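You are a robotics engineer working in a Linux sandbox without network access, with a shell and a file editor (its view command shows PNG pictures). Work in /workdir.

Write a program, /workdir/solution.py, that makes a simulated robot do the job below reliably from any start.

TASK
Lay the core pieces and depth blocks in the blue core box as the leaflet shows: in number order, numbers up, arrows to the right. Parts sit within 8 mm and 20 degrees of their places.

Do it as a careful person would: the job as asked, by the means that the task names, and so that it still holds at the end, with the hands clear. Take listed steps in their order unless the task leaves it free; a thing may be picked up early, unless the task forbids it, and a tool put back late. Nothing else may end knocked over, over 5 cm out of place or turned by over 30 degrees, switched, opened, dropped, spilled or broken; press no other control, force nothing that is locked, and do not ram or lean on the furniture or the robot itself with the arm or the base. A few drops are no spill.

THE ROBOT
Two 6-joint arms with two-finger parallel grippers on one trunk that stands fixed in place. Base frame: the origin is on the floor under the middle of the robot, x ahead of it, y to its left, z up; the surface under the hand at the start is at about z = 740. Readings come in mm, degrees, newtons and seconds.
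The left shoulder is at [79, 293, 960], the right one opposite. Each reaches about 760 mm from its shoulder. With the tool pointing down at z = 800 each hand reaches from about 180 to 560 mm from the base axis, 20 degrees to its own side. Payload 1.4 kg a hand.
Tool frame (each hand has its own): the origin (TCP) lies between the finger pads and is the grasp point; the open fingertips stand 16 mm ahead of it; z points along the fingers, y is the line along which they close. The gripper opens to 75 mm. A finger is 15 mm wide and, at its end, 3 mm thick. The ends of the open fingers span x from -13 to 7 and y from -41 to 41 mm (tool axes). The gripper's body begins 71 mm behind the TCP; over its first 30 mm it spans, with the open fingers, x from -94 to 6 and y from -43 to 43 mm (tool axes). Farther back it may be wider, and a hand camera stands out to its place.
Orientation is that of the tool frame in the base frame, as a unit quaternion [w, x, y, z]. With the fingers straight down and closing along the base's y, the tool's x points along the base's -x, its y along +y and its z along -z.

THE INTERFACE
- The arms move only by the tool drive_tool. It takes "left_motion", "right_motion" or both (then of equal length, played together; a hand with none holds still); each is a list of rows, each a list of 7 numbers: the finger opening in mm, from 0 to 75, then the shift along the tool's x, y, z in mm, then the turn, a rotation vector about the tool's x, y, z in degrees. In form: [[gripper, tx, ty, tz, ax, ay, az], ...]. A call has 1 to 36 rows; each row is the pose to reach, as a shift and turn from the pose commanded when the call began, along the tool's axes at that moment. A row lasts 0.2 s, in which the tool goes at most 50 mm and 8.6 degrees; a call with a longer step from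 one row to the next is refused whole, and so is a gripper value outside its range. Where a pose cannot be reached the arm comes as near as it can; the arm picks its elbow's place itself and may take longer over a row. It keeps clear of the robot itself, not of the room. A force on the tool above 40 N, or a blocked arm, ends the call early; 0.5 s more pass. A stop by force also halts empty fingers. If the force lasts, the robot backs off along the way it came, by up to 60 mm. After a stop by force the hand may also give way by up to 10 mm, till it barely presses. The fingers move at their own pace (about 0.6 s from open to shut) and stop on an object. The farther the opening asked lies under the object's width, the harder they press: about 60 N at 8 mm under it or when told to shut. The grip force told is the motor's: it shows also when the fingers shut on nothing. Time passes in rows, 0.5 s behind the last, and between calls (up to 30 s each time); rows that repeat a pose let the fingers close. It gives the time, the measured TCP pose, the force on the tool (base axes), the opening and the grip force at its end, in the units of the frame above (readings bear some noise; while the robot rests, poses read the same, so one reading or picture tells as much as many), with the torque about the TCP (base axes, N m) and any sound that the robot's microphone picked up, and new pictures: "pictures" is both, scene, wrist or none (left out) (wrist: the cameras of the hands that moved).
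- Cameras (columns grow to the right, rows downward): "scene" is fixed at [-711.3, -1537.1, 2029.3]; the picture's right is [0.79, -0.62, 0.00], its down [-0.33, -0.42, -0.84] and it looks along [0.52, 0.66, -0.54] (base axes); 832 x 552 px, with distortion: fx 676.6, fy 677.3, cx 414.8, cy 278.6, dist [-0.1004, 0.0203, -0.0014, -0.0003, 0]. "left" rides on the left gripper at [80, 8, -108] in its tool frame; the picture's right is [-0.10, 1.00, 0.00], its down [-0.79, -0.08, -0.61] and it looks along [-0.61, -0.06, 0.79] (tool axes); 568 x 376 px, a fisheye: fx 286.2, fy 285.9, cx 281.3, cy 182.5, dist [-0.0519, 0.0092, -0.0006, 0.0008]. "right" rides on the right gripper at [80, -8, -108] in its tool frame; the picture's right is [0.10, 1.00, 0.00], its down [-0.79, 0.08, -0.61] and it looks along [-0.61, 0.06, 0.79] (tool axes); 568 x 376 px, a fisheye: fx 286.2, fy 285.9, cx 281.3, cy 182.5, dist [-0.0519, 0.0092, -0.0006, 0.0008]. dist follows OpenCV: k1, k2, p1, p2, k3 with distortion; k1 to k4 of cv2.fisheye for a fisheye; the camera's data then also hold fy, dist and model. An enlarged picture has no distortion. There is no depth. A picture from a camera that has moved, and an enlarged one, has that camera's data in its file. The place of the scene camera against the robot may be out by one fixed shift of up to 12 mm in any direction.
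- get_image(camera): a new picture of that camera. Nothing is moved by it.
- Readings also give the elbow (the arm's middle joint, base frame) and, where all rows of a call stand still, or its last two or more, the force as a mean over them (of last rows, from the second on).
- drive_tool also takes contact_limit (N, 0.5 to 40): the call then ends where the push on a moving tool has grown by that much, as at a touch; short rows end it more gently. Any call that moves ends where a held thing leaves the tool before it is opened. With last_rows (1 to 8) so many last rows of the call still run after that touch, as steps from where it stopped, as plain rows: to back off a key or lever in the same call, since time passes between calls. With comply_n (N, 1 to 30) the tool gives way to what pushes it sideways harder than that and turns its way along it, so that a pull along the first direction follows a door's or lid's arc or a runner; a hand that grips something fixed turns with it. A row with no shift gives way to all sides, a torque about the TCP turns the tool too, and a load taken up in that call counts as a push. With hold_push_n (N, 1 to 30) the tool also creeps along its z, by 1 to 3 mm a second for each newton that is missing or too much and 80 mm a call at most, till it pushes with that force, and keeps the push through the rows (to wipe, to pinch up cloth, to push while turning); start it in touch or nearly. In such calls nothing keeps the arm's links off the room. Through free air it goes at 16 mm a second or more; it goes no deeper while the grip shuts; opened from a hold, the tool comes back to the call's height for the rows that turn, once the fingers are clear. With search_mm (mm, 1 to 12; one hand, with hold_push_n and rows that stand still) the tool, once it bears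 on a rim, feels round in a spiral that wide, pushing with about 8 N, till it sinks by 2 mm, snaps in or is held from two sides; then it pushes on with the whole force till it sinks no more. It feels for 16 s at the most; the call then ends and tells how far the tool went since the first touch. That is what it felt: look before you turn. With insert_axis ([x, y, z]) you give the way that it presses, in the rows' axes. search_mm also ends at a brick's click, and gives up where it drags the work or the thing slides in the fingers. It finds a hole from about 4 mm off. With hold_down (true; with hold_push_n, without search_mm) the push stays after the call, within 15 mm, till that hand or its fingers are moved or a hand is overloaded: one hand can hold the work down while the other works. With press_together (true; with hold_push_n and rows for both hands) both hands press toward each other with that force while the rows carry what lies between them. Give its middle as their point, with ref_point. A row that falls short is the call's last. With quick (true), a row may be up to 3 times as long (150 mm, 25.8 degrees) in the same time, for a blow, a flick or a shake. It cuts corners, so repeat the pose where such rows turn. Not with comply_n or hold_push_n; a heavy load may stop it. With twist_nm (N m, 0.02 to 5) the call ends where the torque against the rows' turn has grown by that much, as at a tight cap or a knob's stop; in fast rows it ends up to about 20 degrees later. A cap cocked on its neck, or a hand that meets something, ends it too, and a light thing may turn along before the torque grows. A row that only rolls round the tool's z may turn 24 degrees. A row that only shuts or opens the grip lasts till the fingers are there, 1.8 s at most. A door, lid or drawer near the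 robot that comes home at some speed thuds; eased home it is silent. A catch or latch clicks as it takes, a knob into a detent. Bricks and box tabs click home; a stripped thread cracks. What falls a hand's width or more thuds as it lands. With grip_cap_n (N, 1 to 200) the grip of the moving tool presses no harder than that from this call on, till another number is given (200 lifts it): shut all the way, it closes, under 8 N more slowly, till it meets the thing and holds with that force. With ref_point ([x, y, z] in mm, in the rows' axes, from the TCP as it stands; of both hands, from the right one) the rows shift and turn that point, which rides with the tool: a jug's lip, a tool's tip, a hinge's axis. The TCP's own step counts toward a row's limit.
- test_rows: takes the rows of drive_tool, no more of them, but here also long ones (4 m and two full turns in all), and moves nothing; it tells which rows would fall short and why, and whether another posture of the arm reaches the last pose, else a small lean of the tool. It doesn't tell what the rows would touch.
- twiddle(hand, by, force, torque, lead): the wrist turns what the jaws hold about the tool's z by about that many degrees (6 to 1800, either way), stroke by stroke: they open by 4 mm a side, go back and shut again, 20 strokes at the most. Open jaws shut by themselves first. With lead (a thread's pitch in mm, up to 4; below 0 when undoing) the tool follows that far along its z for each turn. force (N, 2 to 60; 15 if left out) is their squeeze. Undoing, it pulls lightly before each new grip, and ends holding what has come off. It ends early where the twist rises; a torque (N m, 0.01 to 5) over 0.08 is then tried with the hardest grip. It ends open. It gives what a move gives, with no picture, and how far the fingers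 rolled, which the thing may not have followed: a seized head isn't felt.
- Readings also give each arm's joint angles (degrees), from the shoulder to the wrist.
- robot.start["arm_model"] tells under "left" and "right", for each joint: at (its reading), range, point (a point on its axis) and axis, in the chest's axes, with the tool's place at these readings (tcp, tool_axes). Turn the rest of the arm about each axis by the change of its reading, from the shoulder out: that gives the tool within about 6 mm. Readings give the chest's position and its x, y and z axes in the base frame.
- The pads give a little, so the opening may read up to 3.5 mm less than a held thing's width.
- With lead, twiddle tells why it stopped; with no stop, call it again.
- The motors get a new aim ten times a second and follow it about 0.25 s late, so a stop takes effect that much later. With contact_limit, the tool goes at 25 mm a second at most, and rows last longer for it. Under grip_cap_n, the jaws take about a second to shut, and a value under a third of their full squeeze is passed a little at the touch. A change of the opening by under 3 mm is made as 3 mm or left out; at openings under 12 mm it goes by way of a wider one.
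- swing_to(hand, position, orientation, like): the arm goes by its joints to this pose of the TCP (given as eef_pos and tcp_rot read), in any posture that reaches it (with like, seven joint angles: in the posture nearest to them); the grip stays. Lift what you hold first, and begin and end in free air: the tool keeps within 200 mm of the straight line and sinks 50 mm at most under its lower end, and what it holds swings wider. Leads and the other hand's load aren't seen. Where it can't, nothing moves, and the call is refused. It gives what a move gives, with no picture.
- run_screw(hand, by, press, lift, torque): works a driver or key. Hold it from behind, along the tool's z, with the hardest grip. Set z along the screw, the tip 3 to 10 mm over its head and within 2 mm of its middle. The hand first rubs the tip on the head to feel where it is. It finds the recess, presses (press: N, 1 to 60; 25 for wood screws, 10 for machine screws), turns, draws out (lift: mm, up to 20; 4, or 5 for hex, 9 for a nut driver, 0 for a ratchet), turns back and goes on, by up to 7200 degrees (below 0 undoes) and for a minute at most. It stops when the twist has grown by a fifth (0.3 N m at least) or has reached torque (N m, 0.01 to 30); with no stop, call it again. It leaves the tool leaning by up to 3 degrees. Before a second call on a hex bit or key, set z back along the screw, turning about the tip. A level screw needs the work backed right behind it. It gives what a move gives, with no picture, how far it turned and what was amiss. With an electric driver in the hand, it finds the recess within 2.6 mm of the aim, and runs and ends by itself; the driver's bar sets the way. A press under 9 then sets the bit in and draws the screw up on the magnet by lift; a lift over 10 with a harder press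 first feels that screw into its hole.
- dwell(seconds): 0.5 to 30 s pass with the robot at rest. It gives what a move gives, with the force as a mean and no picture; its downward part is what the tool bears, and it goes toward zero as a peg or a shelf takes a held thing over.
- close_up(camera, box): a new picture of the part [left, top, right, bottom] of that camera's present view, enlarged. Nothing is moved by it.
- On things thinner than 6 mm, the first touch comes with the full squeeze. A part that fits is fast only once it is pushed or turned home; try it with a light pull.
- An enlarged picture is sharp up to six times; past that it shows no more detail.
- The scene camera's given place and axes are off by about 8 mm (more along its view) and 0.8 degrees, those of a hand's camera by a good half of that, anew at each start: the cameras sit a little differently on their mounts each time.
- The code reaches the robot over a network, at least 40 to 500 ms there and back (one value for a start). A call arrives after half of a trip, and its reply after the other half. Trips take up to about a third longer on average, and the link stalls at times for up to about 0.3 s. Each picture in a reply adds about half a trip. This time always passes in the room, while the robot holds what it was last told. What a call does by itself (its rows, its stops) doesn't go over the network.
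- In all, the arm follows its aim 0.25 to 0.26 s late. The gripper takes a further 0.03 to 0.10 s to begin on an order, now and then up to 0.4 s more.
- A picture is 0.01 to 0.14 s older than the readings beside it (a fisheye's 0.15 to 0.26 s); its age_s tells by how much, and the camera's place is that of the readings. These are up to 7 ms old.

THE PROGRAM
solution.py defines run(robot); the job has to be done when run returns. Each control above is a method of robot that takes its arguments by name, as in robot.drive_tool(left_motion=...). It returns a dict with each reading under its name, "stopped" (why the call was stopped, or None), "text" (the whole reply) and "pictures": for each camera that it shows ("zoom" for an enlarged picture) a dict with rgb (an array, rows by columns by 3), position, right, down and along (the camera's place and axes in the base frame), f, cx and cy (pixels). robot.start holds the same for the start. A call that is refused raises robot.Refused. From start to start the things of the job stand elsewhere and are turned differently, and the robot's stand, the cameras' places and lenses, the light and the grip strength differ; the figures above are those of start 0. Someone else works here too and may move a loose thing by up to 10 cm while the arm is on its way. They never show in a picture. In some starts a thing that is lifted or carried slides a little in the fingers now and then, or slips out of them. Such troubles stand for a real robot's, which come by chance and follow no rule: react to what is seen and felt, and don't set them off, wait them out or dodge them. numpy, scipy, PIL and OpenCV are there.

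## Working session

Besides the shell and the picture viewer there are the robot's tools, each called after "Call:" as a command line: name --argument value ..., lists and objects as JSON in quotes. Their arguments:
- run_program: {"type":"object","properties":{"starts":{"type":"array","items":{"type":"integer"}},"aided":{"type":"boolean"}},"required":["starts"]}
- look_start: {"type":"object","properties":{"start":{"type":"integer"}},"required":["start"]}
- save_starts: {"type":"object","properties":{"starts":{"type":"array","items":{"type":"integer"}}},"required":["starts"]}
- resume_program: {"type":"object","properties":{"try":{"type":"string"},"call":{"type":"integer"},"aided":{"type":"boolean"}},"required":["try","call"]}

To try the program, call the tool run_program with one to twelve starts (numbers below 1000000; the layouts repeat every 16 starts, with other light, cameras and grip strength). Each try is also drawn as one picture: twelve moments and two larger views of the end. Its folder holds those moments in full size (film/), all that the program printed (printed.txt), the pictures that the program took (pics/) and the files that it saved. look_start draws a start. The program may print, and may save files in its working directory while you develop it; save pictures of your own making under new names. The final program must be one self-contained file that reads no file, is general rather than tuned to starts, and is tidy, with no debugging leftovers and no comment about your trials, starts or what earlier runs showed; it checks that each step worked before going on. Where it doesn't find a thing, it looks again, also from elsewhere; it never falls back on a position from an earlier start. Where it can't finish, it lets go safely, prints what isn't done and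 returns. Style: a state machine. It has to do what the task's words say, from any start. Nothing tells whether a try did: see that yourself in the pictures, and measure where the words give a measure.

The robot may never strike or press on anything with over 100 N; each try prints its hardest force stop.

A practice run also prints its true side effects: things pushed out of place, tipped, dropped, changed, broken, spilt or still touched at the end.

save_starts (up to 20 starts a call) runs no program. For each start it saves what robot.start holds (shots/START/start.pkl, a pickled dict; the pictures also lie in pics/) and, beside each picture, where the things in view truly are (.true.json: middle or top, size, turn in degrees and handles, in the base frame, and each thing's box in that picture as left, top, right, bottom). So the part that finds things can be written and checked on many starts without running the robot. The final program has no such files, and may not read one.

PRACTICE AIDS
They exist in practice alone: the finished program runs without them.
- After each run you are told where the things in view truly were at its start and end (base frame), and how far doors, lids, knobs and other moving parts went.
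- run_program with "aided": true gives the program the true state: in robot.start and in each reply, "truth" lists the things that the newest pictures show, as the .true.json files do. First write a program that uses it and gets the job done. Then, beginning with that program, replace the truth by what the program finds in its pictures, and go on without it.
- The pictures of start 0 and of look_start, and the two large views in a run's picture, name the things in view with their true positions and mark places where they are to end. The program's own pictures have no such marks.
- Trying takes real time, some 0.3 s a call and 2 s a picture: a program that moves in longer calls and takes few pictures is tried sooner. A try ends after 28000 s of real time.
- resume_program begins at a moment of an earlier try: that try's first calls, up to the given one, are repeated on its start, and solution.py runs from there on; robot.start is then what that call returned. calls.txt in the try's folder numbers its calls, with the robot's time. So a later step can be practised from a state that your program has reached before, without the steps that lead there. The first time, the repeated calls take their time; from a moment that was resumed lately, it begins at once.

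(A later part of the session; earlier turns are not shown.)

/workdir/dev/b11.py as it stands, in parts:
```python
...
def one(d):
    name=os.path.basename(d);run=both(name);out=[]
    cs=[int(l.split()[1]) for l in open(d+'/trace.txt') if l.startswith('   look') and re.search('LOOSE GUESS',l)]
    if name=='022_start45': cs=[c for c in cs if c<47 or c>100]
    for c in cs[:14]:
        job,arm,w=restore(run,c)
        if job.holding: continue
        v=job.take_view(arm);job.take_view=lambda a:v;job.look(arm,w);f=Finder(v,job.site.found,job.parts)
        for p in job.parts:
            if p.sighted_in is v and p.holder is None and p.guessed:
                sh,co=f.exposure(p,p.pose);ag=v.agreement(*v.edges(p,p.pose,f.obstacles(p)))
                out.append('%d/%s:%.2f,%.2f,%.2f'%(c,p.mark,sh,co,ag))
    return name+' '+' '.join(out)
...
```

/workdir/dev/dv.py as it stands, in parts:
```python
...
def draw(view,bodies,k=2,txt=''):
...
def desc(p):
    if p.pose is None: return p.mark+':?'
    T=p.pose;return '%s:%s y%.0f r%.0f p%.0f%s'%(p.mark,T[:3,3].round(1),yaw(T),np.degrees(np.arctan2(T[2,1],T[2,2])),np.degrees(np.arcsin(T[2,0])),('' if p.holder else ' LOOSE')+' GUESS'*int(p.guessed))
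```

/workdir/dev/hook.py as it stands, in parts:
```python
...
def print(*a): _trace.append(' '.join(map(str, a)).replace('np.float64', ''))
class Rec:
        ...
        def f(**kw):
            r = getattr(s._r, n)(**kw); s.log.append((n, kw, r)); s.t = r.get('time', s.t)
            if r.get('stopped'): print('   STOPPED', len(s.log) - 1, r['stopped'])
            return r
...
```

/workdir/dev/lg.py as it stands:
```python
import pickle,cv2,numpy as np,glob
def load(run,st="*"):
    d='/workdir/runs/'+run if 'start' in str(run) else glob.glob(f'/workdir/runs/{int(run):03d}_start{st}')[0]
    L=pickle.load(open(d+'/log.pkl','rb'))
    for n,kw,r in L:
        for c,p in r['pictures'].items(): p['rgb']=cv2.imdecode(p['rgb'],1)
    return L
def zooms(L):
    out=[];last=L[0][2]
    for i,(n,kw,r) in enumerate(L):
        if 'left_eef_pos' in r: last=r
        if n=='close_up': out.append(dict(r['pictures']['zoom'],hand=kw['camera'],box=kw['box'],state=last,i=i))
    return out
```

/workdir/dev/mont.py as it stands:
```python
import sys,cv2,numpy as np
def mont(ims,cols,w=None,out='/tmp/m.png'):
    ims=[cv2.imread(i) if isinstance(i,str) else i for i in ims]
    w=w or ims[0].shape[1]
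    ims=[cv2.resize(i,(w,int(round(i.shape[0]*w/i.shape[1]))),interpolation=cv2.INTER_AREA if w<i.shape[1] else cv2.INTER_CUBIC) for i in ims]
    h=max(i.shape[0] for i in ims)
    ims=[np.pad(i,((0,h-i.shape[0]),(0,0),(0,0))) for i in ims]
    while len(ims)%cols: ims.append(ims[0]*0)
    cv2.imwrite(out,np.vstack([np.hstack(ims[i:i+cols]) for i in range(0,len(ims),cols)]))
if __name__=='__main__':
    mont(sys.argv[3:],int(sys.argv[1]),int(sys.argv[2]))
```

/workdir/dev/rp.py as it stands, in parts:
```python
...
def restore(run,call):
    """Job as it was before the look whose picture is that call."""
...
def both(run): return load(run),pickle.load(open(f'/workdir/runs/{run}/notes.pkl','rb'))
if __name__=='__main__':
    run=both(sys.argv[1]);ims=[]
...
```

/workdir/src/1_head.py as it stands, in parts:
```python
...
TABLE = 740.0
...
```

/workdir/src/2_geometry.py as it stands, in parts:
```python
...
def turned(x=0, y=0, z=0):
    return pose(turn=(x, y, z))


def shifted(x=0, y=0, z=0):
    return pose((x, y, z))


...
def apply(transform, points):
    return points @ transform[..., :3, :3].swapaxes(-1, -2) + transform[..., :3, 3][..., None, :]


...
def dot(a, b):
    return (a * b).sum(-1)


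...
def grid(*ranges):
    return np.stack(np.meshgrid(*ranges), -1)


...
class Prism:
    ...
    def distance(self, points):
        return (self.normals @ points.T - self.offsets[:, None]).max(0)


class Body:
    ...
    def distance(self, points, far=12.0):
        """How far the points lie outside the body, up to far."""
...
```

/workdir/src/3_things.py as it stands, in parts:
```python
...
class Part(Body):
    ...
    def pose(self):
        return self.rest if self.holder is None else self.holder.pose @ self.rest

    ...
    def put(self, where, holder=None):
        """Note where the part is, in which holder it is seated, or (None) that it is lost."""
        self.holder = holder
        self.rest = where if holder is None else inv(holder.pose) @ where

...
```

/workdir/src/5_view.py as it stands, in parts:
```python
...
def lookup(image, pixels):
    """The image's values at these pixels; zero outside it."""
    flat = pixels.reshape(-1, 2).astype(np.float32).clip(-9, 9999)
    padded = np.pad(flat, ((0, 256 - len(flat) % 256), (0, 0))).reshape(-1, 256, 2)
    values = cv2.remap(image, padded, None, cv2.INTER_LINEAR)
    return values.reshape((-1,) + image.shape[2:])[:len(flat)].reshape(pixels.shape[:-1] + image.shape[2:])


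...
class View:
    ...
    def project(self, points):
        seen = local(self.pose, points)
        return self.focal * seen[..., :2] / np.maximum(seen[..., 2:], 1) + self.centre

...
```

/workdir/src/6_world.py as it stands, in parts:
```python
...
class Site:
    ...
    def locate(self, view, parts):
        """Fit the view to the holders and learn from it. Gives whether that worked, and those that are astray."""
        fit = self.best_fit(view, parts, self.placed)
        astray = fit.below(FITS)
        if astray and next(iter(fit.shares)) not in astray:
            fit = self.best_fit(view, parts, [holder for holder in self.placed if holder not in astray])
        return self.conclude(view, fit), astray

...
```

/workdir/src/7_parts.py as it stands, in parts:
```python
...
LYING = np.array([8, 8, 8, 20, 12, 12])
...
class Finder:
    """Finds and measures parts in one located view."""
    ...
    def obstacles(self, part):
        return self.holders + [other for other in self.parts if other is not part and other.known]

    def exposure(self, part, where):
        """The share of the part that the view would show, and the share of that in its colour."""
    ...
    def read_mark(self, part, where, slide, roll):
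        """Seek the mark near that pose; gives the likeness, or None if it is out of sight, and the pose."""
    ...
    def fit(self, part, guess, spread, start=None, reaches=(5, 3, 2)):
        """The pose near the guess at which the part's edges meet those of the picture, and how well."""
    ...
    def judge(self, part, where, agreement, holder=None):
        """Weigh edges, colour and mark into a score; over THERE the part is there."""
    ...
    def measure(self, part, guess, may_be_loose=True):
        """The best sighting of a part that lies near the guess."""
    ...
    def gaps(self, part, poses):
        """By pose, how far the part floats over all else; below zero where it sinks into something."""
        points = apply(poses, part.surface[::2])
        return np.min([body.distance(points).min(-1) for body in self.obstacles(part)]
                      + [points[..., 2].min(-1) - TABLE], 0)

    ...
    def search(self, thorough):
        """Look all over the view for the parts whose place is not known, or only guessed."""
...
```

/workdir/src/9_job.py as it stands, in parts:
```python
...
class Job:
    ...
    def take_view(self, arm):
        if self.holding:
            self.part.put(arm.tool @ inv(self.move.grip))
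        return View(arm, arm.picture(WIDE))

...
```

View /tmp/m.png

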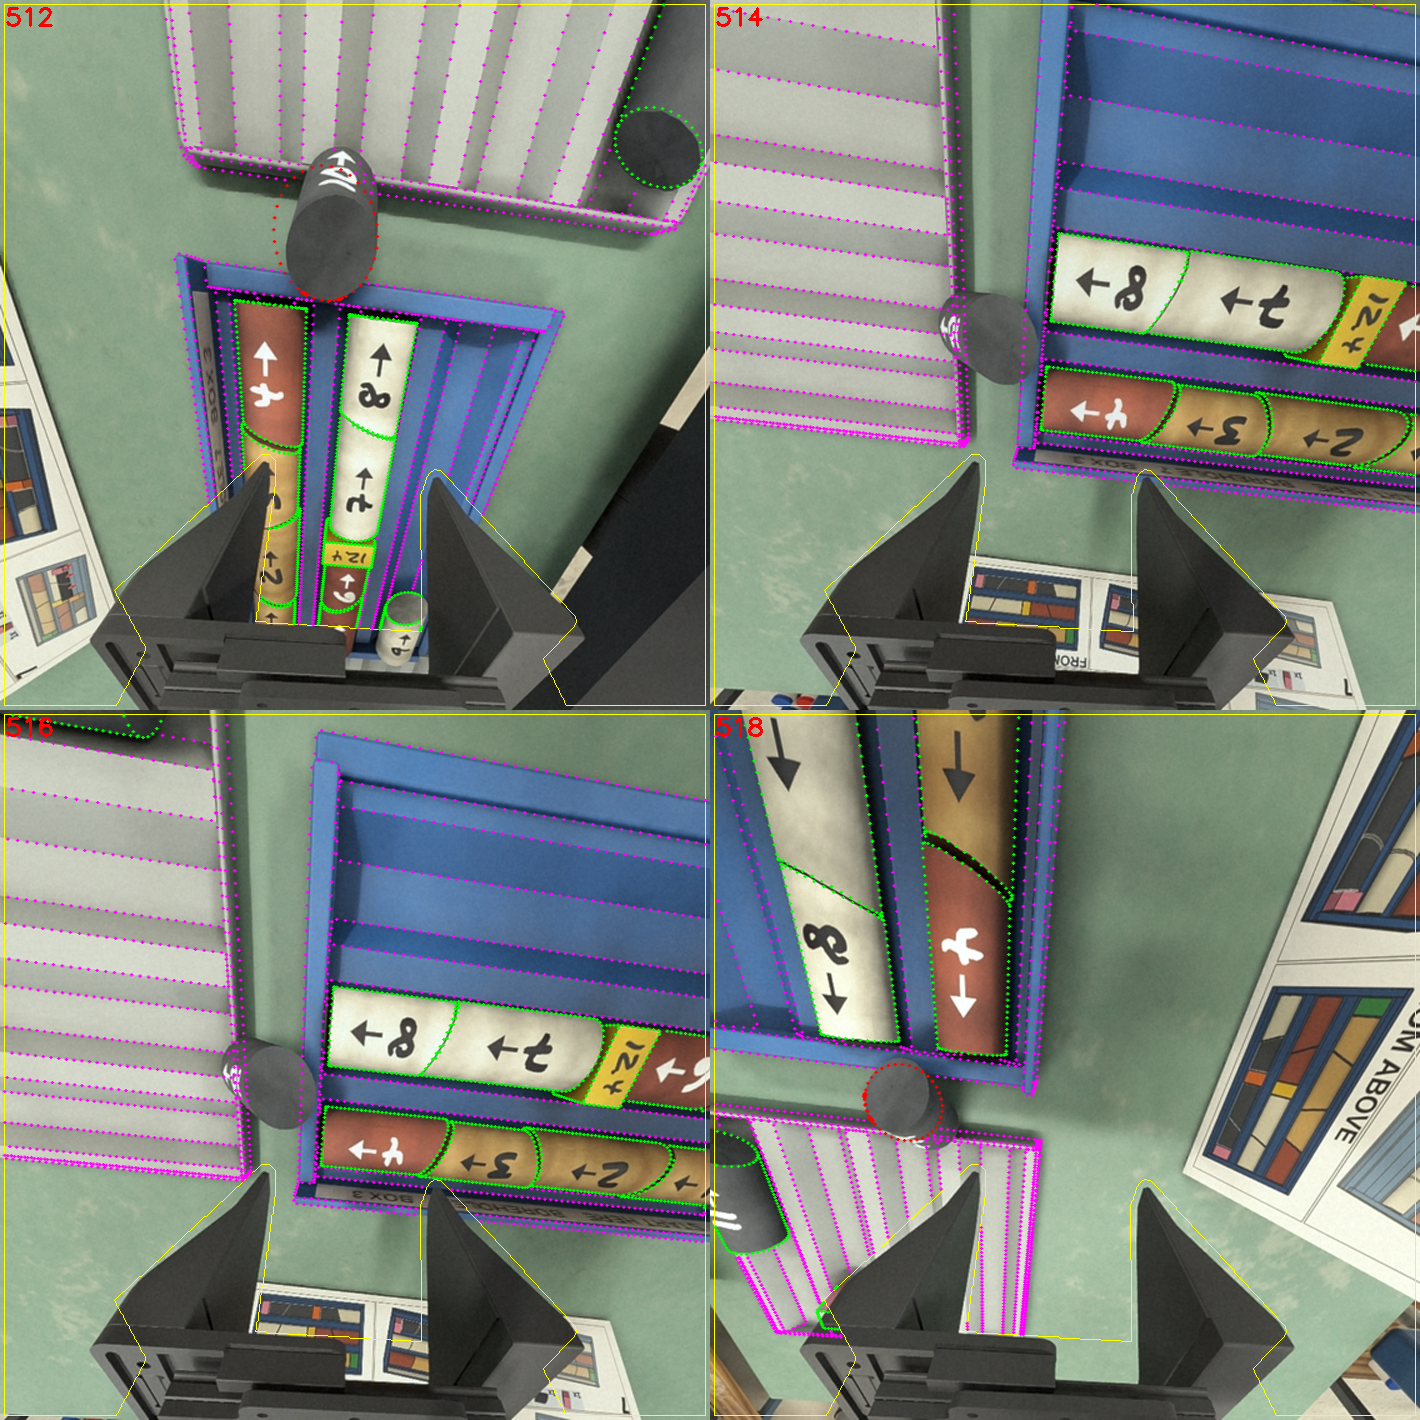

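```bash
cd /workdir/dev; cat > b12.py <<'E'
from rp import *
run=both('022_start45');ims=[]
for c in (512,514,516,518):
    job,arm,w=restore(run,c);v=job.take_view(arm);job.site.locate(v,job.parts);f=Finder(v,job.site.found,job.parts)
    p=w;res=[]
    for pitch in (35,45,55,65):
      for roll in (-20,0,20):
       for dz in (-6,0,6):
        g=shifted(395,-196,783+dz)@turned(z=-90)@turned(y=pitch)@turned(roll)
        wh,a=f.fit(p,g,LYING,reaches=(7,5,3,2));res.append((a,wh))
    res.sort(key=lambda r:-r[0])
    for a,wh in res[:3]:
        p.put(wh);print(c,round(a,2),desc(p),np.round(f.exposure(p,wh),2),f.read_mark(p,wh,2,6)[0],f.read_mark(p,wh,8,30)[0],f.gaps(p,wh).round(1),round(f.judge(p,wh,a).score,2))
    p.put(res[0][1]);ims.append(draw(v,job.site.found+job.parts,1.25,str(c)))
mont(ims,2)
E
python3 b12.py; sed -n 60,197p ../src/5_view.py
```

```text
512 0.3 10:[ 395.1 -196.2  784.2] y-93 r-25 p-64 LOOSE [1.  0.7] None None 1.5 0.3
512 0.29 10:[ 394.6 -196.1  776.1] y-90 r-26 p-47 LOOSE [1.  0.7] 0.047569316 0.14377756 -2.7 0
512 0.29 10:[ 394.8 -197.3  781.4] y-90 r4 p-65 LOOSE [1.  0.8] None None 0.3 0.29
514 0.42 10:[ 393.8 -196.5  774.9] y-89 r-28 p-43 LOOSE [1.  0.7] 0.05625298 0.17452218 -3.5 0
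514 0.41 10:[ 393.5 -196.4  776.7] y-88 r-7 p-45 LOOSE [1.  0.7] 0.09508044 0.15680635 -2.4 0
514 0.41 10:[ 393.4 -196.4  782.9] y-97 r-6 p-66 LOOSE [1.  0.8] None None 2.2 0.41
516 0.46 10:[ 393.6 -196.   776.7] y-89 r-21 p-58 LOOSE [1.  0.8] None None -2.2 0.46
516 0.44 10:[ 394.3 -195.6  776.9] y-87 r4 p-65 LOOSE [1.  0.8] None None -2.8 0.44
516 0.43 10:[ 393.6 -196.4  776.3] y-88 r21 p-58 LOOSE [1.  0.8] 0.16665705 0.2748396 -2.1 0
518 0.71 10:[ 392.8 -196.6  786.2] y-85 r24 p-64 LOOSE [1.  0.9] None None 1.8 0.71
518 0.69 10:[ 393.1 -196.8  787.4] y-85 r14 p-66 LOOSE [1.  0.9] None None 2.9 0.69
518 0.65 10:[ 392.7 -196.1  786.4] y-96 r18 p-67 LOOSE [1.  0.9] None None 1.5 0.65
        self.image = np.log(blurred(self.rgb, 0.7) + 25)
        self.labels = classify(self.rgb)
        reading = frame([picture[axis] for axis in ("right", "down", "along")], picture["position"])
        self.angles = arm.chain.solve(reading @ inv(arm.mount))
        self.pose = arm.camera_mount(arm.error)
        self.free = np.pad(np.ones(np.array(self.labels.shape) - 6, np.float32), 3)
        finger = FINGER + (0, arm.gap / 2, 0)
        doubt = 2 if arm.knows_fingers else 7
        for corners in (finger, finger * (1, -1, 1), PALM):
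            grown = (corners[:, None] + doubt * np.vstack([np.eye(3), -np.eye(3)])).reshape(-1, 3)
            self.paint(self.free, grown, 0)
        self.pose = arm.tool_at(self.angles, arm.error) @ self.pose

    @property
    def eye(self):
        return self.pose[:3, 3]

    def project(self, points):
        seen = local(self.pose, points)
        return self.focal * seen[..., :2] / np.maximum(seen[..., 2:], 1) + self.centre

    def paint(self, image, corners, value):
        hull = cv2.convexHull(self.project(corners).clip(-4000, 4000).round().astype(np.int32))
        cv2.fillConvexPoly(image, hull, value)

    def showing(self, *colours):
        return np.isin(self.labels, [list(COLOURS).index(colour) for colour in colours]).astype(np.float32)

    def sees(self, points, obstacles):
        """Which points are in the picture and hidden by neither the hand nor an obstacle."""
        seen = (lookup(self.free, self.project(points)) > 0.99) & (norm(points - self.eye, axis=1) < SIGHT)
        nearer = points + unit(self.eye - points)
        for body in obstacles:
            if seen.any():
                seen[seen] = ~body.hides(self.eye, nearer[seen], 1.0 if isinstance(body, Part) else -0.1)
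        return seen

    def over_table(self, holders):
        """The part of the picture that the table and the holders take up."""
        cloth = cv2.erode(self.showing("table"), np.ones((13, 13)))
        pixels = [np.argwhere(cloth)[:, ::-1]]
        for holder in holders:
            corners = apply(holder.pose, np.vstack([holder.corners, holder.corners + (0, 0, 40)]))
            pixels.append(self.project(corners[local(self.pose, corners)[:, 2] > 30]))
        region = np.zeros_like(self.free)
        cv2.fillConvexPoly(region, cv2.convexHull(np.vstack(pixels).round().astype(np.int32)), 1)
        return region

    def edges(self, body, where, obstacles, **options):
        """The edge points and directions that should show of the body at that pose."""
        points, tangents = body.edges(local(where, self.eye), **options)
        points, tangents = apply(where, points), tangents @ where[:3, :3].T
        seen = self.sees(points, obstacles)
        return points[seen], tangents[seen]

    def across(self, points, tangents):
        """Pixels of edge points, with unit vectors along and across the edge."""
        pixels = self.project(points)
        along = unit(self.project(points + tangents * 0.5) - pixels)
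        return pixels, along, along[:, ::-1] * (1, -1)

    def match_edges(self, points, tangents, reach):
        """For each edge point the pixel of the likeliest step in colour, the normal, and whether found."""
        pixels, along, normals = self.across(points, tangents)
        offsets = np.arange(-reach - 1, reach + 1.1, 0.5)
        lines = pixels[:, None] + offsets[:, None] * normals[:, None]
        profile = sum(lookup(self.image, lines + side * along[:, None]) for side in (-1.5, 0, 1.5)) / 3
        step = norm(profile[:, 2:] - profile[:, :-2], axis=2)
        before, middle, after, offsets = step[:, :-2], step[:, 1:-1], step[:, 2:], offsets[2:-2]
        peaks = (middle >= before) & (middle > after) & (middle > 0.025)
        merit = peaks * (np.minimum(middle, 0.12) + 0.1 * middle) * np.exp(-(offsets / reach) ** 2)
        best = np.arange(len(points)), merit.argmax(1)
        curve = np.minimum(before[best] - 2 * middle[best] + after[best], -1e-6)
        offset = offsets[best[1]] + (0.25 * (before[best] - after[best]) / curve).clip(-0.5, 0.5)
        return pixels + offset[:, None] * normals, normals, peaks.any(1)

    def match_outline(self, points, tangents, region, reach):
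        """Like match_edges, for an outline that has the region on the side opposite its normals."""
        pixels, _, normals = self.across(points, tangents)
        band = 8
        offsets = np.arange(-reach - band, reach + band + 1.0)
        lines = pixels[:, None] + offsets[:, None] * normals[:, None]
        inside = np.cumsum(lookup(region, lines), 1)
        hidden = np.cumsum(lookup(self.free, lines) < 0.99, 1)
        step = (2 * inside[:, band:-band] - inside[:, :-2 * band] - inside[:, 2 * band:]) / band
        step[hidden[:, 2 * band:] > hidden[:, :-2 * band]] = 0
        offsets = offsets[band:-band]
        best = (step * np.exp(-0.5 * (offsets / reach) ** 2)).argmax(1)
        return pixels + (offsets[best, None] + 0.5) * normals, normals, step[np.arange(len(points)), best] > 0.5

    def misfit(self, points, pixels, normals):
        """How far the pixels lie from the points' images along the normals, and the gradient of that."""
        seen = local(self.pose, points)
        slope = np.c_[normals, -dot(normals, seen[:, :2]) / seen[:, 2]] * self.focal / seen[:, 2:]
        return dot(pixels - self.project(points), normals), slope @ self.pose[:3, :3].T

    def agreement(self, points, tangents):
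        """The share of the edge points at which the picture has an edge."""
        pixels, normals, found = self.match_edges(points, tangents, 3)
        misses = self.misfit(points, pixels, normals)[0]
        return (found * np.exp(-0.5 * (misses / 1.1) ** 2)).sum() / max(len(points), 1)

    def from_above(self, image, height, step):
        """The image as a map of a level plane, and the places of its cells."""
        places = grid(np.arange(60.0, 800, step), np.arange(-760.0, 760, step), [height])[:, :, 0]
        near = norm(places - self.eye, axis=-1) < 1.3 * SIGHT
        return lookup(image * self.free, self.project(places)) * near, places

    def fingertips(self):
        """The pixels of both fingertips, left to right, as seen against the blue box."""
        blue = cv2.resize(self.rgb[..., 2].astype(np.float32), None, fx=4, fy=4, interpolation=cv2.INTER_CUBIC)
        mount = self.arm.camera_mount(self.arm.error)
        tips = []
        for tip in self.arm.fingertips():
            column, row = (self.project(local(mount, tip) @ self.pose[:3, :3].T + self.eye) * 4).astype(int)
            left, top = column - 200, row - 200
            window = blue[top:top + 480, left:left + 400]
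            level = (np.percentile(window[-60:], 10) + np.percentile(window[:60], 30)) / 2
            _, regions, stats, _ = cv2.connectedComponentsWithStats((window < level).astype(np.uint8))
            if len(stats) < 2:
                return None
            rows, columns = np.nonzero(regions == 1 + stats[1:, cv2.CC_STAT_AREA].argmax())
            point = columns[rows < rows.min() + 16]
            if rows.min() == 0 or np.ptp(point) > 70:
                return None
            tips.append(((left + point.mean() + 0.5) / 4 - 0.5, (top + rows.min()) / 4 - 0.5))
        return np.array(tips)


def twist_rows(points, gradients, pivot):
    """How misfits change with a shift of the points and a turn of them about the pivot."""
    return np.c_[gradients, np.radians(np.cross(points - pivot, gradients))]


def trust(misses, reach):
    return 1 / (1 + (misses / max(0.5, reach / 3)) ** 2) ** 2
```

View /tmp/m.png

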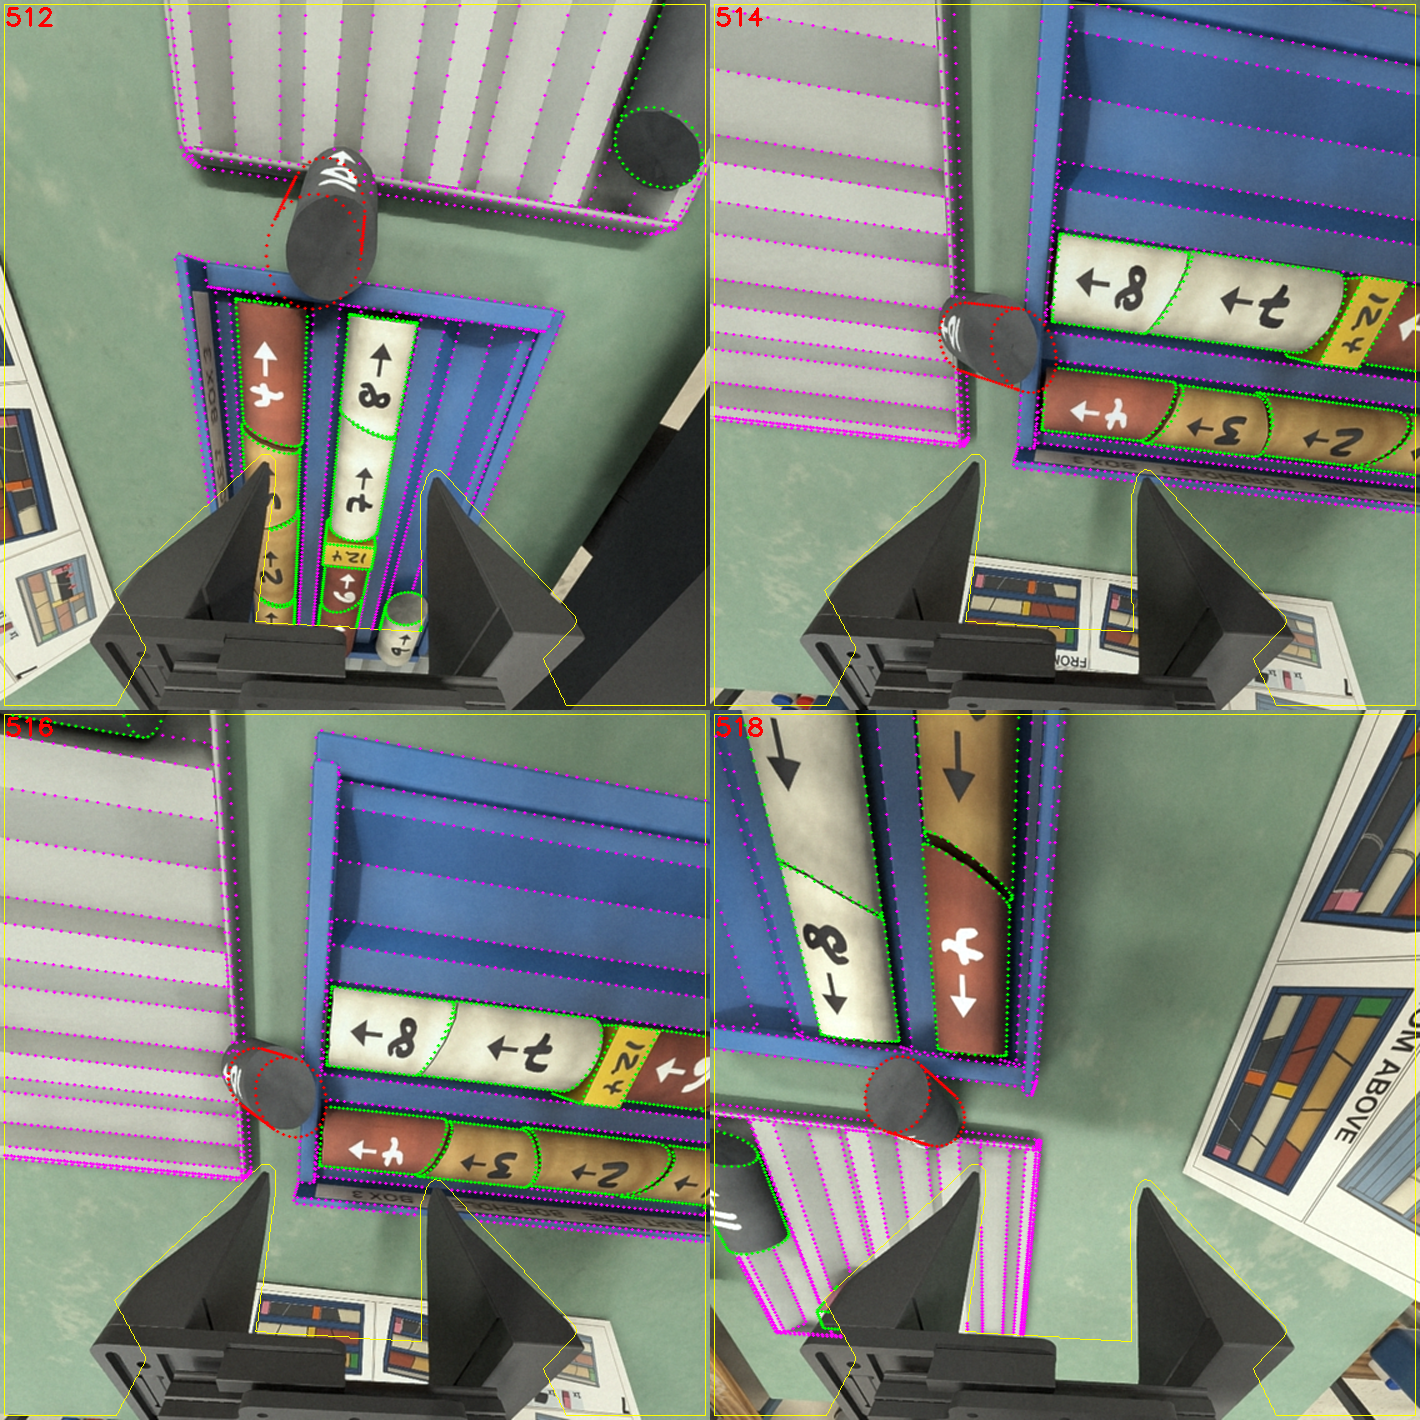

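```bash
cd /workdir/dev; cat ../src/3_things.py; sed -n 1,58p ../src/5_view.py; cat dv.py | head -60
```

```text
# ------------------------------------------------------------------------------ things


def slab(x0, x1, y0, y1, height):
    return Prism([(y0, 0), (y1, 0), (y1, height), (y0, height)], x0, x1)


class Holder(Body):
    """The box or a tray: walls round V-shaped channels."""

    def __init__(self, colour, channels, half_length, floor, walls):
        self.colour, self.channels, self.half_length = colour, channels, half_length
        self.seat = floor + RADIUS
        first, last = min(channels) - 34, max(channels) + 34
        ribs = [Prism([(max(y - 22, first), floor), (min(y + 22, last), floor),
                       (min(y + 8.15, last), floor + 14.1), (max(y - 8.15, first), floor + 14.1)],
                      -half_length, half_length) for y in np.arange(first, last + 1, 68)]
        bottom = slab(-half_length - 1, half_length + 1, first - 1, last + 1, floor)
        super().__init__(walls + ribs + [bottom])

    def seat_pose(self, channel, along):
        """The pose of a part that lies in this channel with its number up."""
        return self.pose @ shifted(along, channel, self.seat)


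def core_box():
    walls = [slab(-179.5, 179.5, -111, -97.7, 23.5), slab(-179.5, 179.5, 106, 111, 60),
             slab(-179.5, -167.8, -97.7, 106, 35), slab(167.8, 179.5, -97.7, 106, 35)]
    return Holder("box", ROWS, 167.8, 8.3, walls)


def tray():
    walls = [slab(-124.8, 124.8, -138.7, -136, 17.6), slab(-124.8, 124.8, 136, 138.7, 17.6),
             slab(-124.8, -122.1, -136, 136, 17.6), slab(122.1, 124.8, -136, 136, 17.6)]
    return Holder("tray", (102, 34, -34, -102), 122.1, 4.0, walls)


def written(text, width):
    """The text's strokes, centred and shrunk to that width, and the breadth of the pen."""
    strokes, cursor = [], 0.0
    for character in text:
        glyph = [np.array([point.split(",") for point in stroke.split()], float) + (cursor, 0)
                 for stroke in STROKES[character].split(";")]
        strokes += glyph
        cursor = np.vstack(glyph)[:, 0].max() + 7
    span = cursor - 7
    scale = min(1.0, width / (span + 4.6))
    return [(stroke - (span / 2, 0)) * scale for stroke in strokes], 4.6 * scale


class Part(Body):
    """A core piece or a depth block. Its origin is the middle of its axis."""

    def __init__(self, mark, material, row, along, length, *slants):
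        self.mark, self.material, self.row, self.along, self.length = mark, material, row, along, length
        self.is_block = "." in mark
        self.name = f"depth block {mark}" if self.is_block else f"core piece {mark}"
        self.holder = None
        self.rest = None
        self.last_seen = None
        self.sighted_in = None
        self.guessed = False
        angles = np.radians(np.arange(0, 360, 10))
        section = BLOCK_SECTION if self.is_block else RADIUS * np.c_[np.cos(angles), np.sin(angles)]
        super().__init__([Prism(section, -length / 2, length / 2, slants, step=3)])
        self.surface, self.areas = self.patches()
        self.arrow = ARROW * (min(1.0, length / 59.5), 1)
        self.template = self.draw_mark()

    @property
    def pose(self):
        return self.rest if self.holder is None else self.holder.pose @ self.rest

    @property
    def known(self):
        """Whether the part has a pose that rests on more than its shape."""
        return self.rest is not None and not self.guessed

    def put(self, where, holder=None):
        """Note where the part is, in which holder it is seated, or (None) that it is lost."""
        self.holder = holder
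        self.rest = where if holder is None else inv(holder.pose) @ where

    def skin(self, flat):
        """The points of the marked surface at these (along, across) places."""
        along, across = flat[..., 0], flat[..., 1]
        if self.is_block:
            return np.stack([along, across, np.full_like(along, BLOCK_TOP)], -1)
        return np.stack([along, RADIUS * np.sin(across / RADIUS), RADIUS * np.cos(across / RADIUS)], -1)

    def patches(self):
        """Points spread over the surface, each with its outward area vector."""
        prism = self.prisms[0]
        first, last = (ring[::1 if self.is_block else 2] for ring in prism.ends)
        points, areas = [], []
        for i in range(len(first)):
            side = first[i] - first[i - 1]
            lines = list(zip(spaced(first[i - 1], first[i], 7), spaced(last[i - 1], last[i], 7)))
            for a, b in lines:
                strip = spaced(a, b, 6)
                points.extend(strip)
                areas.extend([np.cross(side, b - a) / len(lines) / len(strip)] * len(strip))
        for ring, normal in zip(prism.ends, prism.normals[-2:]):
            y, z = grid(np.arange(-18, 19, 6.0), np.arange(-18, 19, 6.0)).reshape(-1, 2).T
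            face = np.c_[(normal @ ring[0] - normal[1] * y) / normal[0], y, z]
            face = face[prism.distance(face) < 0.1]
            points.extend(face)
            areas.extend([36 * normal / abs(normal[0])] * len(face))
        return np.array(points), np.array(areas)

    def draw_mark(self):
        """The mark as brightness on the unrolled skin, two pixels to the mm."""
        half = np.array((9, 18) if self.is_block else (24, 13))
        canvas = np.zeros(half[::-1] * 20, np.float32)

        def pixels(points):
            return np.round((points + half) * 10 - 0.5).astype(np.int32)

        if self.is_block:
            strokes, pen = written(self.mark, 29.5)
            strokes = [stroke[:, ::-1] * (-1, 1) - (1, 0) for stroke in strokes]
        else:
            squeeze = self.arrow[0, 0] / ARROW[0, 0]
            strokes, pen = written(self.mark, 21 * squeeze)
            strokes = [stroke - (9.8 * squeeze, 0) for stroke in strokes]
            cv2.fillPoly(canvas, [pixels(self.arrow)], 1)
        cv2.polylines(canvas, [pixels(stroke) for stroke in strokes], False, 1, round(pen * 10))
        canvas = cv2.resize(canvas, None, fx=0.2, fy=0.2, interpolation=cv2.INTER_AREA)
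        return cv2.GaussianBlur(canvas, (0, 0), 1) * (1 if self.material in WHITE_INK_ON else -1)

    def edges(self, eye, with_mark=False):
        points, tangents = super().edges(eye)
        if self.is_block or not with_mark:
            return points, tangents
        sides = list(zip(self.arrow, np.roll(self.arrow, 1, 0)))
        flat = np.vstack([spaced(a, b, 1.5) for a, b in sides])
        ahead = np.vstack([spaced(a, b, 1.5) + unit(b - a) * 0.1 for a, b in sides])
        arrow = self.skin(flat)
        facing = dot(unit(arrow * (0, 1, 1)), unit(eye - arrow)) > 0.3
        return np.vstack([points, arrow[facing]]), np.vstack([tangents, unit(self.skin(ahead) - arrow)[facing]])


# ---------------------------------------------------------------------------- pictures

WIDE = [84, 0, 484, 200]
FINGERTIPS = [150, 110, 420, 330]
SIGHT = 560.0


def blurred(image, sigma):
    return cv2.GaussianBlur(image.astype(np.float32), (0, 0), sigma)


def filled(mask):
    """The mask with its cracks and holes closed."""
    closed = cv2.morphologyEx(mask.astype(np.uint8), cv2.MORPH_CLOSE, np.ones((5, 5)))
    outlines = cv2.findContours(closed, cv2.RETR_EXTERNAL, cv2.CHAIN_APPROX_SIMPLE)[0]
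    return cv2.drawContours(closed, outlines, -1, 1, cv2.FILLED).astype(np.float32)


def largest_hull(mask, bridge):
    """The convex hull of the mask's largest patch, as a mask; patches that the bridge joins count as one."""
    if not mask.any():
        return mask
    patches = cv2.connectedComponents(np.maximum(mask, bridge).astype(np.uint8))[1]
    largest = (patches == np.bincount(patches[mask > 0]).argmax()) * mask
    return cv2.fillConvexPoly(np.zeros_like(mask), cv2.convexHull(cv2.findNonZero(largest)), 1)


def lookup(image, pixels):
    """The image's values at these pixels; zero outside it."""
    flat = pixels.reshape(-1, 2).astype(np.float32).clip(-9, 9999)
    padded = np.pad(flat, ((0, 256 - len(flat) % 256), (0, 0))).reshape(-1, 256, 2)
    values = cv2.remap(image, padded, None, cv2.INTER_LINEAR)
    return values.reshape((-1,) + image.shape[2:])[:len(flat)].reshape(pixels.shape[:-1] + image.shape[2:])


def classify(rgb):
    """For each pixel the index of its colour in COLOURS, with the table as the reference."""
    values = blurred(rgb, 1.2)
    # The cameras flatten highlights, which would make bright colours look pale.
    highlights = ((values - 170) / 96).clip(0)
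    logs = np.log(np.minimum(values, 170) - 96 * np.log(1 - highlights) + 8)
    shades = np.stack([logs[..., 0] - logs[..., 1], logs[..., 2] - logs[..., 1], logs.mean(-1)], -1)
    samples = shades[::4, ::4][shades[::4, ::4, 2] > 4.2]
    table = np.array([-0.15, -0.16, 4.95])
    for radius in (0.12, 0.08, 0.05, 0.05, 0.04):
        near = norm(samples[:, :2] - table[:2], axis=1) < radius
        if near.sum() > 50:
            table = np.median(samples[near], 0)
    weights = np.array([1, 1, 0.11])
    colours = ((np.array(list(COLOURS.values())) + table) * weights).astype(np.float32)
    return ((shades * weights.astype(np.float32)) @ colours.T - dot(colours, colours) / 2).argmax(-1)


class View:
    """An enlarged, undistorted picture of a hand camera."""

    def __init__(self, arm, picture):
        self.arm, self.rgb = arm, picture["rgb"]
import sys;sys.path.insert(0,'/workdir')
from solution import *
from builtins import print
import pickle,time,json,glob
from mont import mont
from lg import load,zooms
np.set_printoptions(suppress=True,precision=1,linewidth=200)
def draw(view,bodies,k=2,txt=''):
    im=cv2.resize(view.rgb[...,::-1],None,fx=k,fy=k,interpolation=cv2.INTER_CUBIC)
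    m=cv2.resize(view.free,None,fx=k,fy=k);cv2.drawContours(im,cv2.findContours((m>.5).astype(np.uint8),cv2.RETR_LIST,cv2.CHAIN_APPROX_SIMPLE)[0],-1,(0,255,255))
    bodies=[b for b in bodies if b.pose is not None]
    for b in bodies:
        P,D=view.edges(b,b.pose,[o for o in bodies if o is not b or isinstance(b,Holder)])
        for u in (view.project(P)+.5)*k-.5: cv2.circle(im,tuple((u*8).round().astype(int).tolist()),8,(255,0,255) if isinstance(b,Holder) else (0,255,0) if b.holder else (0,0,255),-1,cv2.LINE_AA,3)
    cv2.putText(im,txt,(5,25),0,.8,(0,0,255),2)
    return im
def yaw(T): return np.degrees(np.arctan2(T[1,0],T[0,0]))
def desc(p):
    if p.pose is None: return p.mark+':?'
    T=p.pose;return '%s:%s y%.0f r%.0f p%.0f%s'%(p.mark,T[:3,3].round(1),yaw(T),np.degrees(np.arctan2(T[2,1],T[2,2])),np.degrees(np.arcsin(T[2,0])),('' if p.holder else ' LOOSE')+' GUESS'*int(p.guessed))
```

```bash
cd /workdir/dev; cat ../src/2_geometry.py
```

```text
# ---------------------------------------------------------------------------- geometry


def pose(shift=(0, 0, 0), turn=(0, 0, 0)):
    """The pose, or array of poses, with these shifts and rotation vectors."""
    shift, turn = np.broadcast_arrays(np.asarray(shift, float), np.asarray(turn, float))
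    result = np.zeros(shift.shape[:-1] + (4, 4))
    matrices = Rotation.from_rotvec(np.radians(turn).reshape(-1, 3)).as_matrix()
    result[..., :3, :3] = matrices.reshape(shift.shape + (3,))
    result[..., :3, 3] = shift
    result[..., 3, 3] = 1
    return result


def turned(x=0, y=0, z=0):
    return pose(turn=(x, y, z))


def shifted(x=0, y=0, z=0):
    return pose((x, y, z))


def frame(axes, origin):
    """The pose with these (nearly square) x, y and z axes."""
    result = pose(origin)
    result[:3, :3] = Rotation.from_matrix(np.transpose(axes)).as_matrix()
    return result


def twist(transform):
    """Shift and rotation vector of one pose."""
    return np.r_[transform[:3, 3], Rotation.from_matrix(transform[:3, :3]).as_rotvec(degrees=True)]


def difference(new, old):
    """Shift and rotation vector, in base axes, from one pose to another."""
    return np.r_[new[:3, 3] - old[:3, 3], twist(new @ inv(old))[3:]]


def apply(transform, points):
    return points @ transform[..., :3, :3].swapaxes(-1, -2) + transform[..., :3, 3][..., None, :]


def local(transform, point):
    return (point - transform[:3, 3]) @ transform[:3, :3]


def unit(vectors):
    return vectors / np.maximum(norm(vectors, axis=-1, keepdims=True), 1e-9)


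def dot(a, b):
    return (a * b).sum(-1)


def angle_about(axis, a, b):
    return np.degrees(np.arctan2(dot(np.cross(a, b), axis), dot(a, b) - dot(a, axis) * dot(b, axis)))


def grid(*ranges):
    return np.stack(np.meshgrid(*ranges), -1)


def spaced(a, b, step):
    """Points at about that step on the line from a to b."""
    count = max(1, round(norm(b - a) / step))
    return a + (b - a) * ((np.arange(count) + 0.5) / count)[:, None]


class Prism:
    """A convex (y, z) section drawn along x between two upright, maybe slanted, end faces."""

    def __init__(self, section, start, end, slants=(0, 0), step=5):
        section = np.array(section, float)
        count = len(section)
        self.ends = [np.c_[x + slant * section[:, 0], section] for x, slant in zip((start, end), slants)]
        first, last = self.ends
        sides = np.roll(section, -1, 0) - section
        self.normals = unit(np.vstack([np.c_[np.zeros(count), sides[:, 1], -sides[:, 0]],
                                       (-1, slants[0], 0), (1, -slants[1], 0)]))
        self.offsets = dot(self.normals, np.vstack([first, first[0], last[0]]))
        points, tangents, faces = [], [], []
        for i in range(count):
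            j = (i + 1) % count
            for a, b, pair in ((first[i], last[i], ((i - 1) % count, i)),
                               (first[i], first[j], (i, count)), (last[i], last[j], (i, count + 1))):
                line = spaced(a, b, step)
                points.extend(line)
                tangents.extend([unit(b - a)] * len(line))
                faces.extend([pair] * len(line))
        self.points, self.tangents, self.faces = np.array(points), np.array(tangents), np.array(faces)
        self.sharp = dot(self.normals[self.faces[:, 0]], self.normals[self.faces[:, 1]]) < 0.9

    def edges(self, eye):
        """Points and directions of the outline and of the sharp edges that face the eye."""
        facing = (self.normals @ eye > self.offsets)[self.faces]
        shown = (facing[:, 0] != facing[:, 1]) | (facing[:, 0] & self.sharp)
        return self.points[shown], self.tangents[shown]

    def hides(self, eye, points, grow):
        speed = self.normals @ (points - eye).T
        crossing = (self.offsets + grow - self.normals @ eye)[:, None] / np.where(abs(speed) < 1e-9, 1e-9, speed)
        enters = np.where(speed < -1e-9, crossing, 0).max(0)
        leaves = np.where(speed < -1e-9, 1, crossing).min(0)
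        return enters < np.minimum(leaves, 1)

    def distance(self, points):
        return (self.normals @ points.T - self.offsets[:, None]).max(0)


class Body:
    """A rigid thing made of prisms; its pose is None while it is not known."""

    pose = None

    def __init__(self, prisms):
        self.prisms = prisms
        self.corners = np.vstack([ring for prism in prisms for ring in prism.ends])
        self.low, self.high = self.corners.min(0), self.corners.max(0)
        self.size = norm(self.corners, axis=1).max()

    def edges(self, eye):
        """Points and directions, in the body's frame, of edges seen from an eye in that frame."""
        points, tangents = zip(*(prism.edges(eye) for prism in self.prisms))
        return np.vstack(points), np.vstack(tangents)

    def hides(self, eye, points, grow=0.0):
        """Which of the points the body hides from the eye."""
        eye, points = local(self.pose, eye), local(self.pose, points)
        hidden = norm(np.cross(unit(points - eye), eye), axis=1) < self.size + 2 * abs(grow)
        if hidden.any():
            hidden[hidden] = np.any([prism.hides(eye, points[hidden], grow) for prism in self.prisms], 0)
        return hidden

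    def distance(self, points, far=12.0):
        """How far the points lie outside the body, up to far."""
        points = local(self.pose, points)
        near = ((points > self.low - far) & (points < self.high + far)).all(-1)
        result = np.full(near.shape, far)
        if near.any():
            result[near] = np.min([prism.distance(points[near]) for prism in self.prisms], 0).clip(max=far)
        return result
```

```bash
cd /workdir/dev; cat > b13.py <<'E'
from rp import *
def resting(self, part, evidence, seed):
    steps = np.arange(-90, 91, 3.0)
    cells = grid(seed[0] + steps, seed[1] + steps, TABLE + 90 + steps[:36])
    filled_ = np.min([body.distance(cells, 2.0) for body in self.obstacles(part)], 0) < 1
    relief = np.where(filled_, cells[..., 2], TABLE).max(-1).astype(np.float32)
    def covering(poses):
        points = apply(poses, part.surface[::3])
        drops = (points[..., 2] - lookup(relief, (points[..., :2] - cells[0, 0, 0, :2]) / 3)).min(-1)
        poses[..., 2, 3] -= drops
        points[..., 2] -= drops[..., None]
        rays = self.view.eye - points
        weights = dot(part.areas[::3] @ poses[..., :3, :3].swapaxes(-1, -2), rays).clip(0) / norm(rays, axis=-1) ** 3
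        return dot(weights, lookup(evidence, self.view.project(points)))
    chance = np.random.default_rng(0)
    poses = pose(seed + chance.normal(0, 12, (4000, 3)), Rotation.random(4000, chance).as_rotvec(degrees=True))
    scores = covering(poses)
    for count, step in ((120,6), (90,5),(60,4),(40,3),(40,2),(40,1)):
        poses = poses[np.argsort(-scores)[:count]]
        changes = chance.normal(0, 1, (count, 30, 6)) * step * (1, 1, 1, 3, 3, 3); changes[:,0]=0
        trials = poses[:, None] @ pose(changes[..., :3], changes[..., 3:])
        sc = covering(trials)
        poses, scores = trials[np.arange(count), sc.argmax(1)], sc.max(1)
    o=np.argsort(-scores);return poses[o],scores[o]
if __name__=='__main__':
  run=both(sys.argv[1]);ims=[]
  for c in map(int,sys.argv[2:]):
    job,arm,w=restore(run,c);v=job.take_view(arm);job.site.locate(v,job.parts);f=Finder(v,job.site.found,job.parts);p=w;p.put(None)
    calls=[];f.identify=lambda s,e,seed,t:calls.append((s,e,seed));f.search(False)
    s,e,seed=[c for c in calls if p in c[0]][0]
    t=time.time();P,S=resting(f,p,e,seed);t1=time.time()-t
    res=[]
    for g,s in zip(P,S):
        m=f.measure(p,g);res.append((m.score,s/S[0],m))
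    print(c,seed,'%.1fs %.1fs'%(t1,time.time()-t))
    for g,s in list(zip(P,S))[:3]: p.put(g);print('   sil',round(s*100,2),desc(p))
    res.sort(key=lambda r:-r[0])
    for a,s,m in res[:4]:
        p.put(m.pose,m.holder);print('   ',round(a,2),round(s,2),m.read,desc(p),np.round(f.exposure(p,m.pose),2),f.gaps(p,m.pose).round(1))
    p.put(P[0]);a=draw(v,[p],2,str(c));p.put(res[0][2].pose);b=draw(v,[p],2,str(c))
    u=(v.project(seed)*2).astype(int);ev=cv2.resize(cv2.cvtColor(((e+1)*127).astype(np.uint8),cv2.COLOR_GRAY2BGR),None,fx=2,fy=2)
    crop=lambda im:cv2.getRectSubPix(im,(380,380),tuple(map(float,u)))
    ims.append(np.hstack([crop(x) for x in (ev,a,b)]))
  cv2.imwrite('/tmp/m.png',np.vstack(ims))
E
python3 b13.py 022_start45 512 514 516 518
```

```text
512 [ 390.3 -193.7  766. ] 0.3s 1.6s
   sil 1.54 10:[ 392.2 -192.2  805.7] y-33 r-170 p-77 LOOSE
   sil 1.53 10:[ 391.7 -187.6  813.7] y161 r-123 p80 LOOSE
   sil 1.48 10:[ 384.7 -191.7  806.9] y-117 r121 p-84 LOOSE
    0.78 0.81 False 10:[ 387.8 -197.6  784.8] y-96 r-39 p-72 LOOSE [1.  0.9] 0.8
    0.76 0.81 False 10:[ 388.2 -196.   793. ] y-97 r-22 p-73 LOOSE [1.  0.8] 3.6
    0.7 0.86 False 10:[ 386.2 -189.2  807.7] y-67 r-68 p-74 LOOSE [1.  0.8] 0.9
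    0.58 0.84 False 10:[ 388.2 -195.9  786.5] y85 r-134 p53 LOOSE [1.  0.8] 1.5
514 [ 390.5 -197.   766. ] 0.3s 1.7s
   sil 1.32 10:[ 388.8 -187.7  803.5] y-9 r-138 p-83 LOOSE
   sil 1.31 10:[ 387.2 -191.7  805. ] y-58 r174 p-81 LOOSE
   sil 1.26 10:[ 392.2 -193.7  791.2] y115 r-74 p74 LOOSE
    0.81 0.88 False 10:[ 387.7 -195.5  779. ] y-96 r-28 p-76 LOOSE [1. 1.] -1.2
    0.77 0.9 False 10:[ 387.9 -190.6  801.8] y-94 r-145 p-84 LOOSE [1.  0.9] -1.6
    0.76 0.93 False 10:[ 390.3 -187.5  795.5] y163 r29 p82 LOOSE [1.  0.9] -4.1
    0.76 1.0 False 10:[ 390.8 -188.8  804.3] y-15 r-145 p-82 LOOSE [1.  0.8] -2.0
516 [ 394.1 -197.2  766. ] 0.3s 1.6s
   sil 1.37 10:[ 384.6 -194.1  784.1] y8 r-160 p16 LOOSE
   sil 1.37 10:[ 385.  -194.6  785.2] y7 r-159 p16 LOOSE
   sil 1.35 10:[ 385.1 -194.3  787. ] y10 r-165 p16 LOOSE
    0.77 0.84 False 10:[ 388.4 -198.3  779.9] y-88 r-53 p-69 LOOSE [1.  0.9] 0.6
    0.75 0.92 False 10:[ 388.7 -191.8  790.8] y-77 r-119 p-75 LOOSE [1.  0.9] -2.2
    0.72 0.91 False 10:[ 387.6 -194.4  791.4] y93 r-58 p70 LOOSE [1.  0.9] 1.9
    0.71 0.87 False 10:[ 384.6 -194.8  792. ] y85 r68 p68 LOOSE [1.  0.9] 2.2
518 [ 378.5 -200.5  766. ] 0.3s 1.7s
   sil 1.18 10:[ 396.7 -189.8  798.3] y33 r64 p70 LOOSE
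   sil 1.14 10:[ 394.  -201.   777.1] y141 r-60 p31 LOOSE
   sil 1.14 10:[ 392.6 -190.   802.5] y18 r71 p60 LOOSE
    0.77 0.93 False 10:[ 388.9 -192.8  796. ] y28 r69 p57 LOOSE [1.  0.9] -0.2
    0.77 0.97 False 10:[ 392.3 -189.5  802.6] y19 r69 p60 LOOSE [1.  0.9] -1.7
    0.71 1.0 False 10:[ 395.7 -190.3  795.4] y35 r62 p70 LOOSE [1.  0.9] -3.2
    0.71 0.89 False 10:[ 390.4 -201.5  780.5] y80 r-85 p61 LOOSE [1.  0.9] -0.1
```

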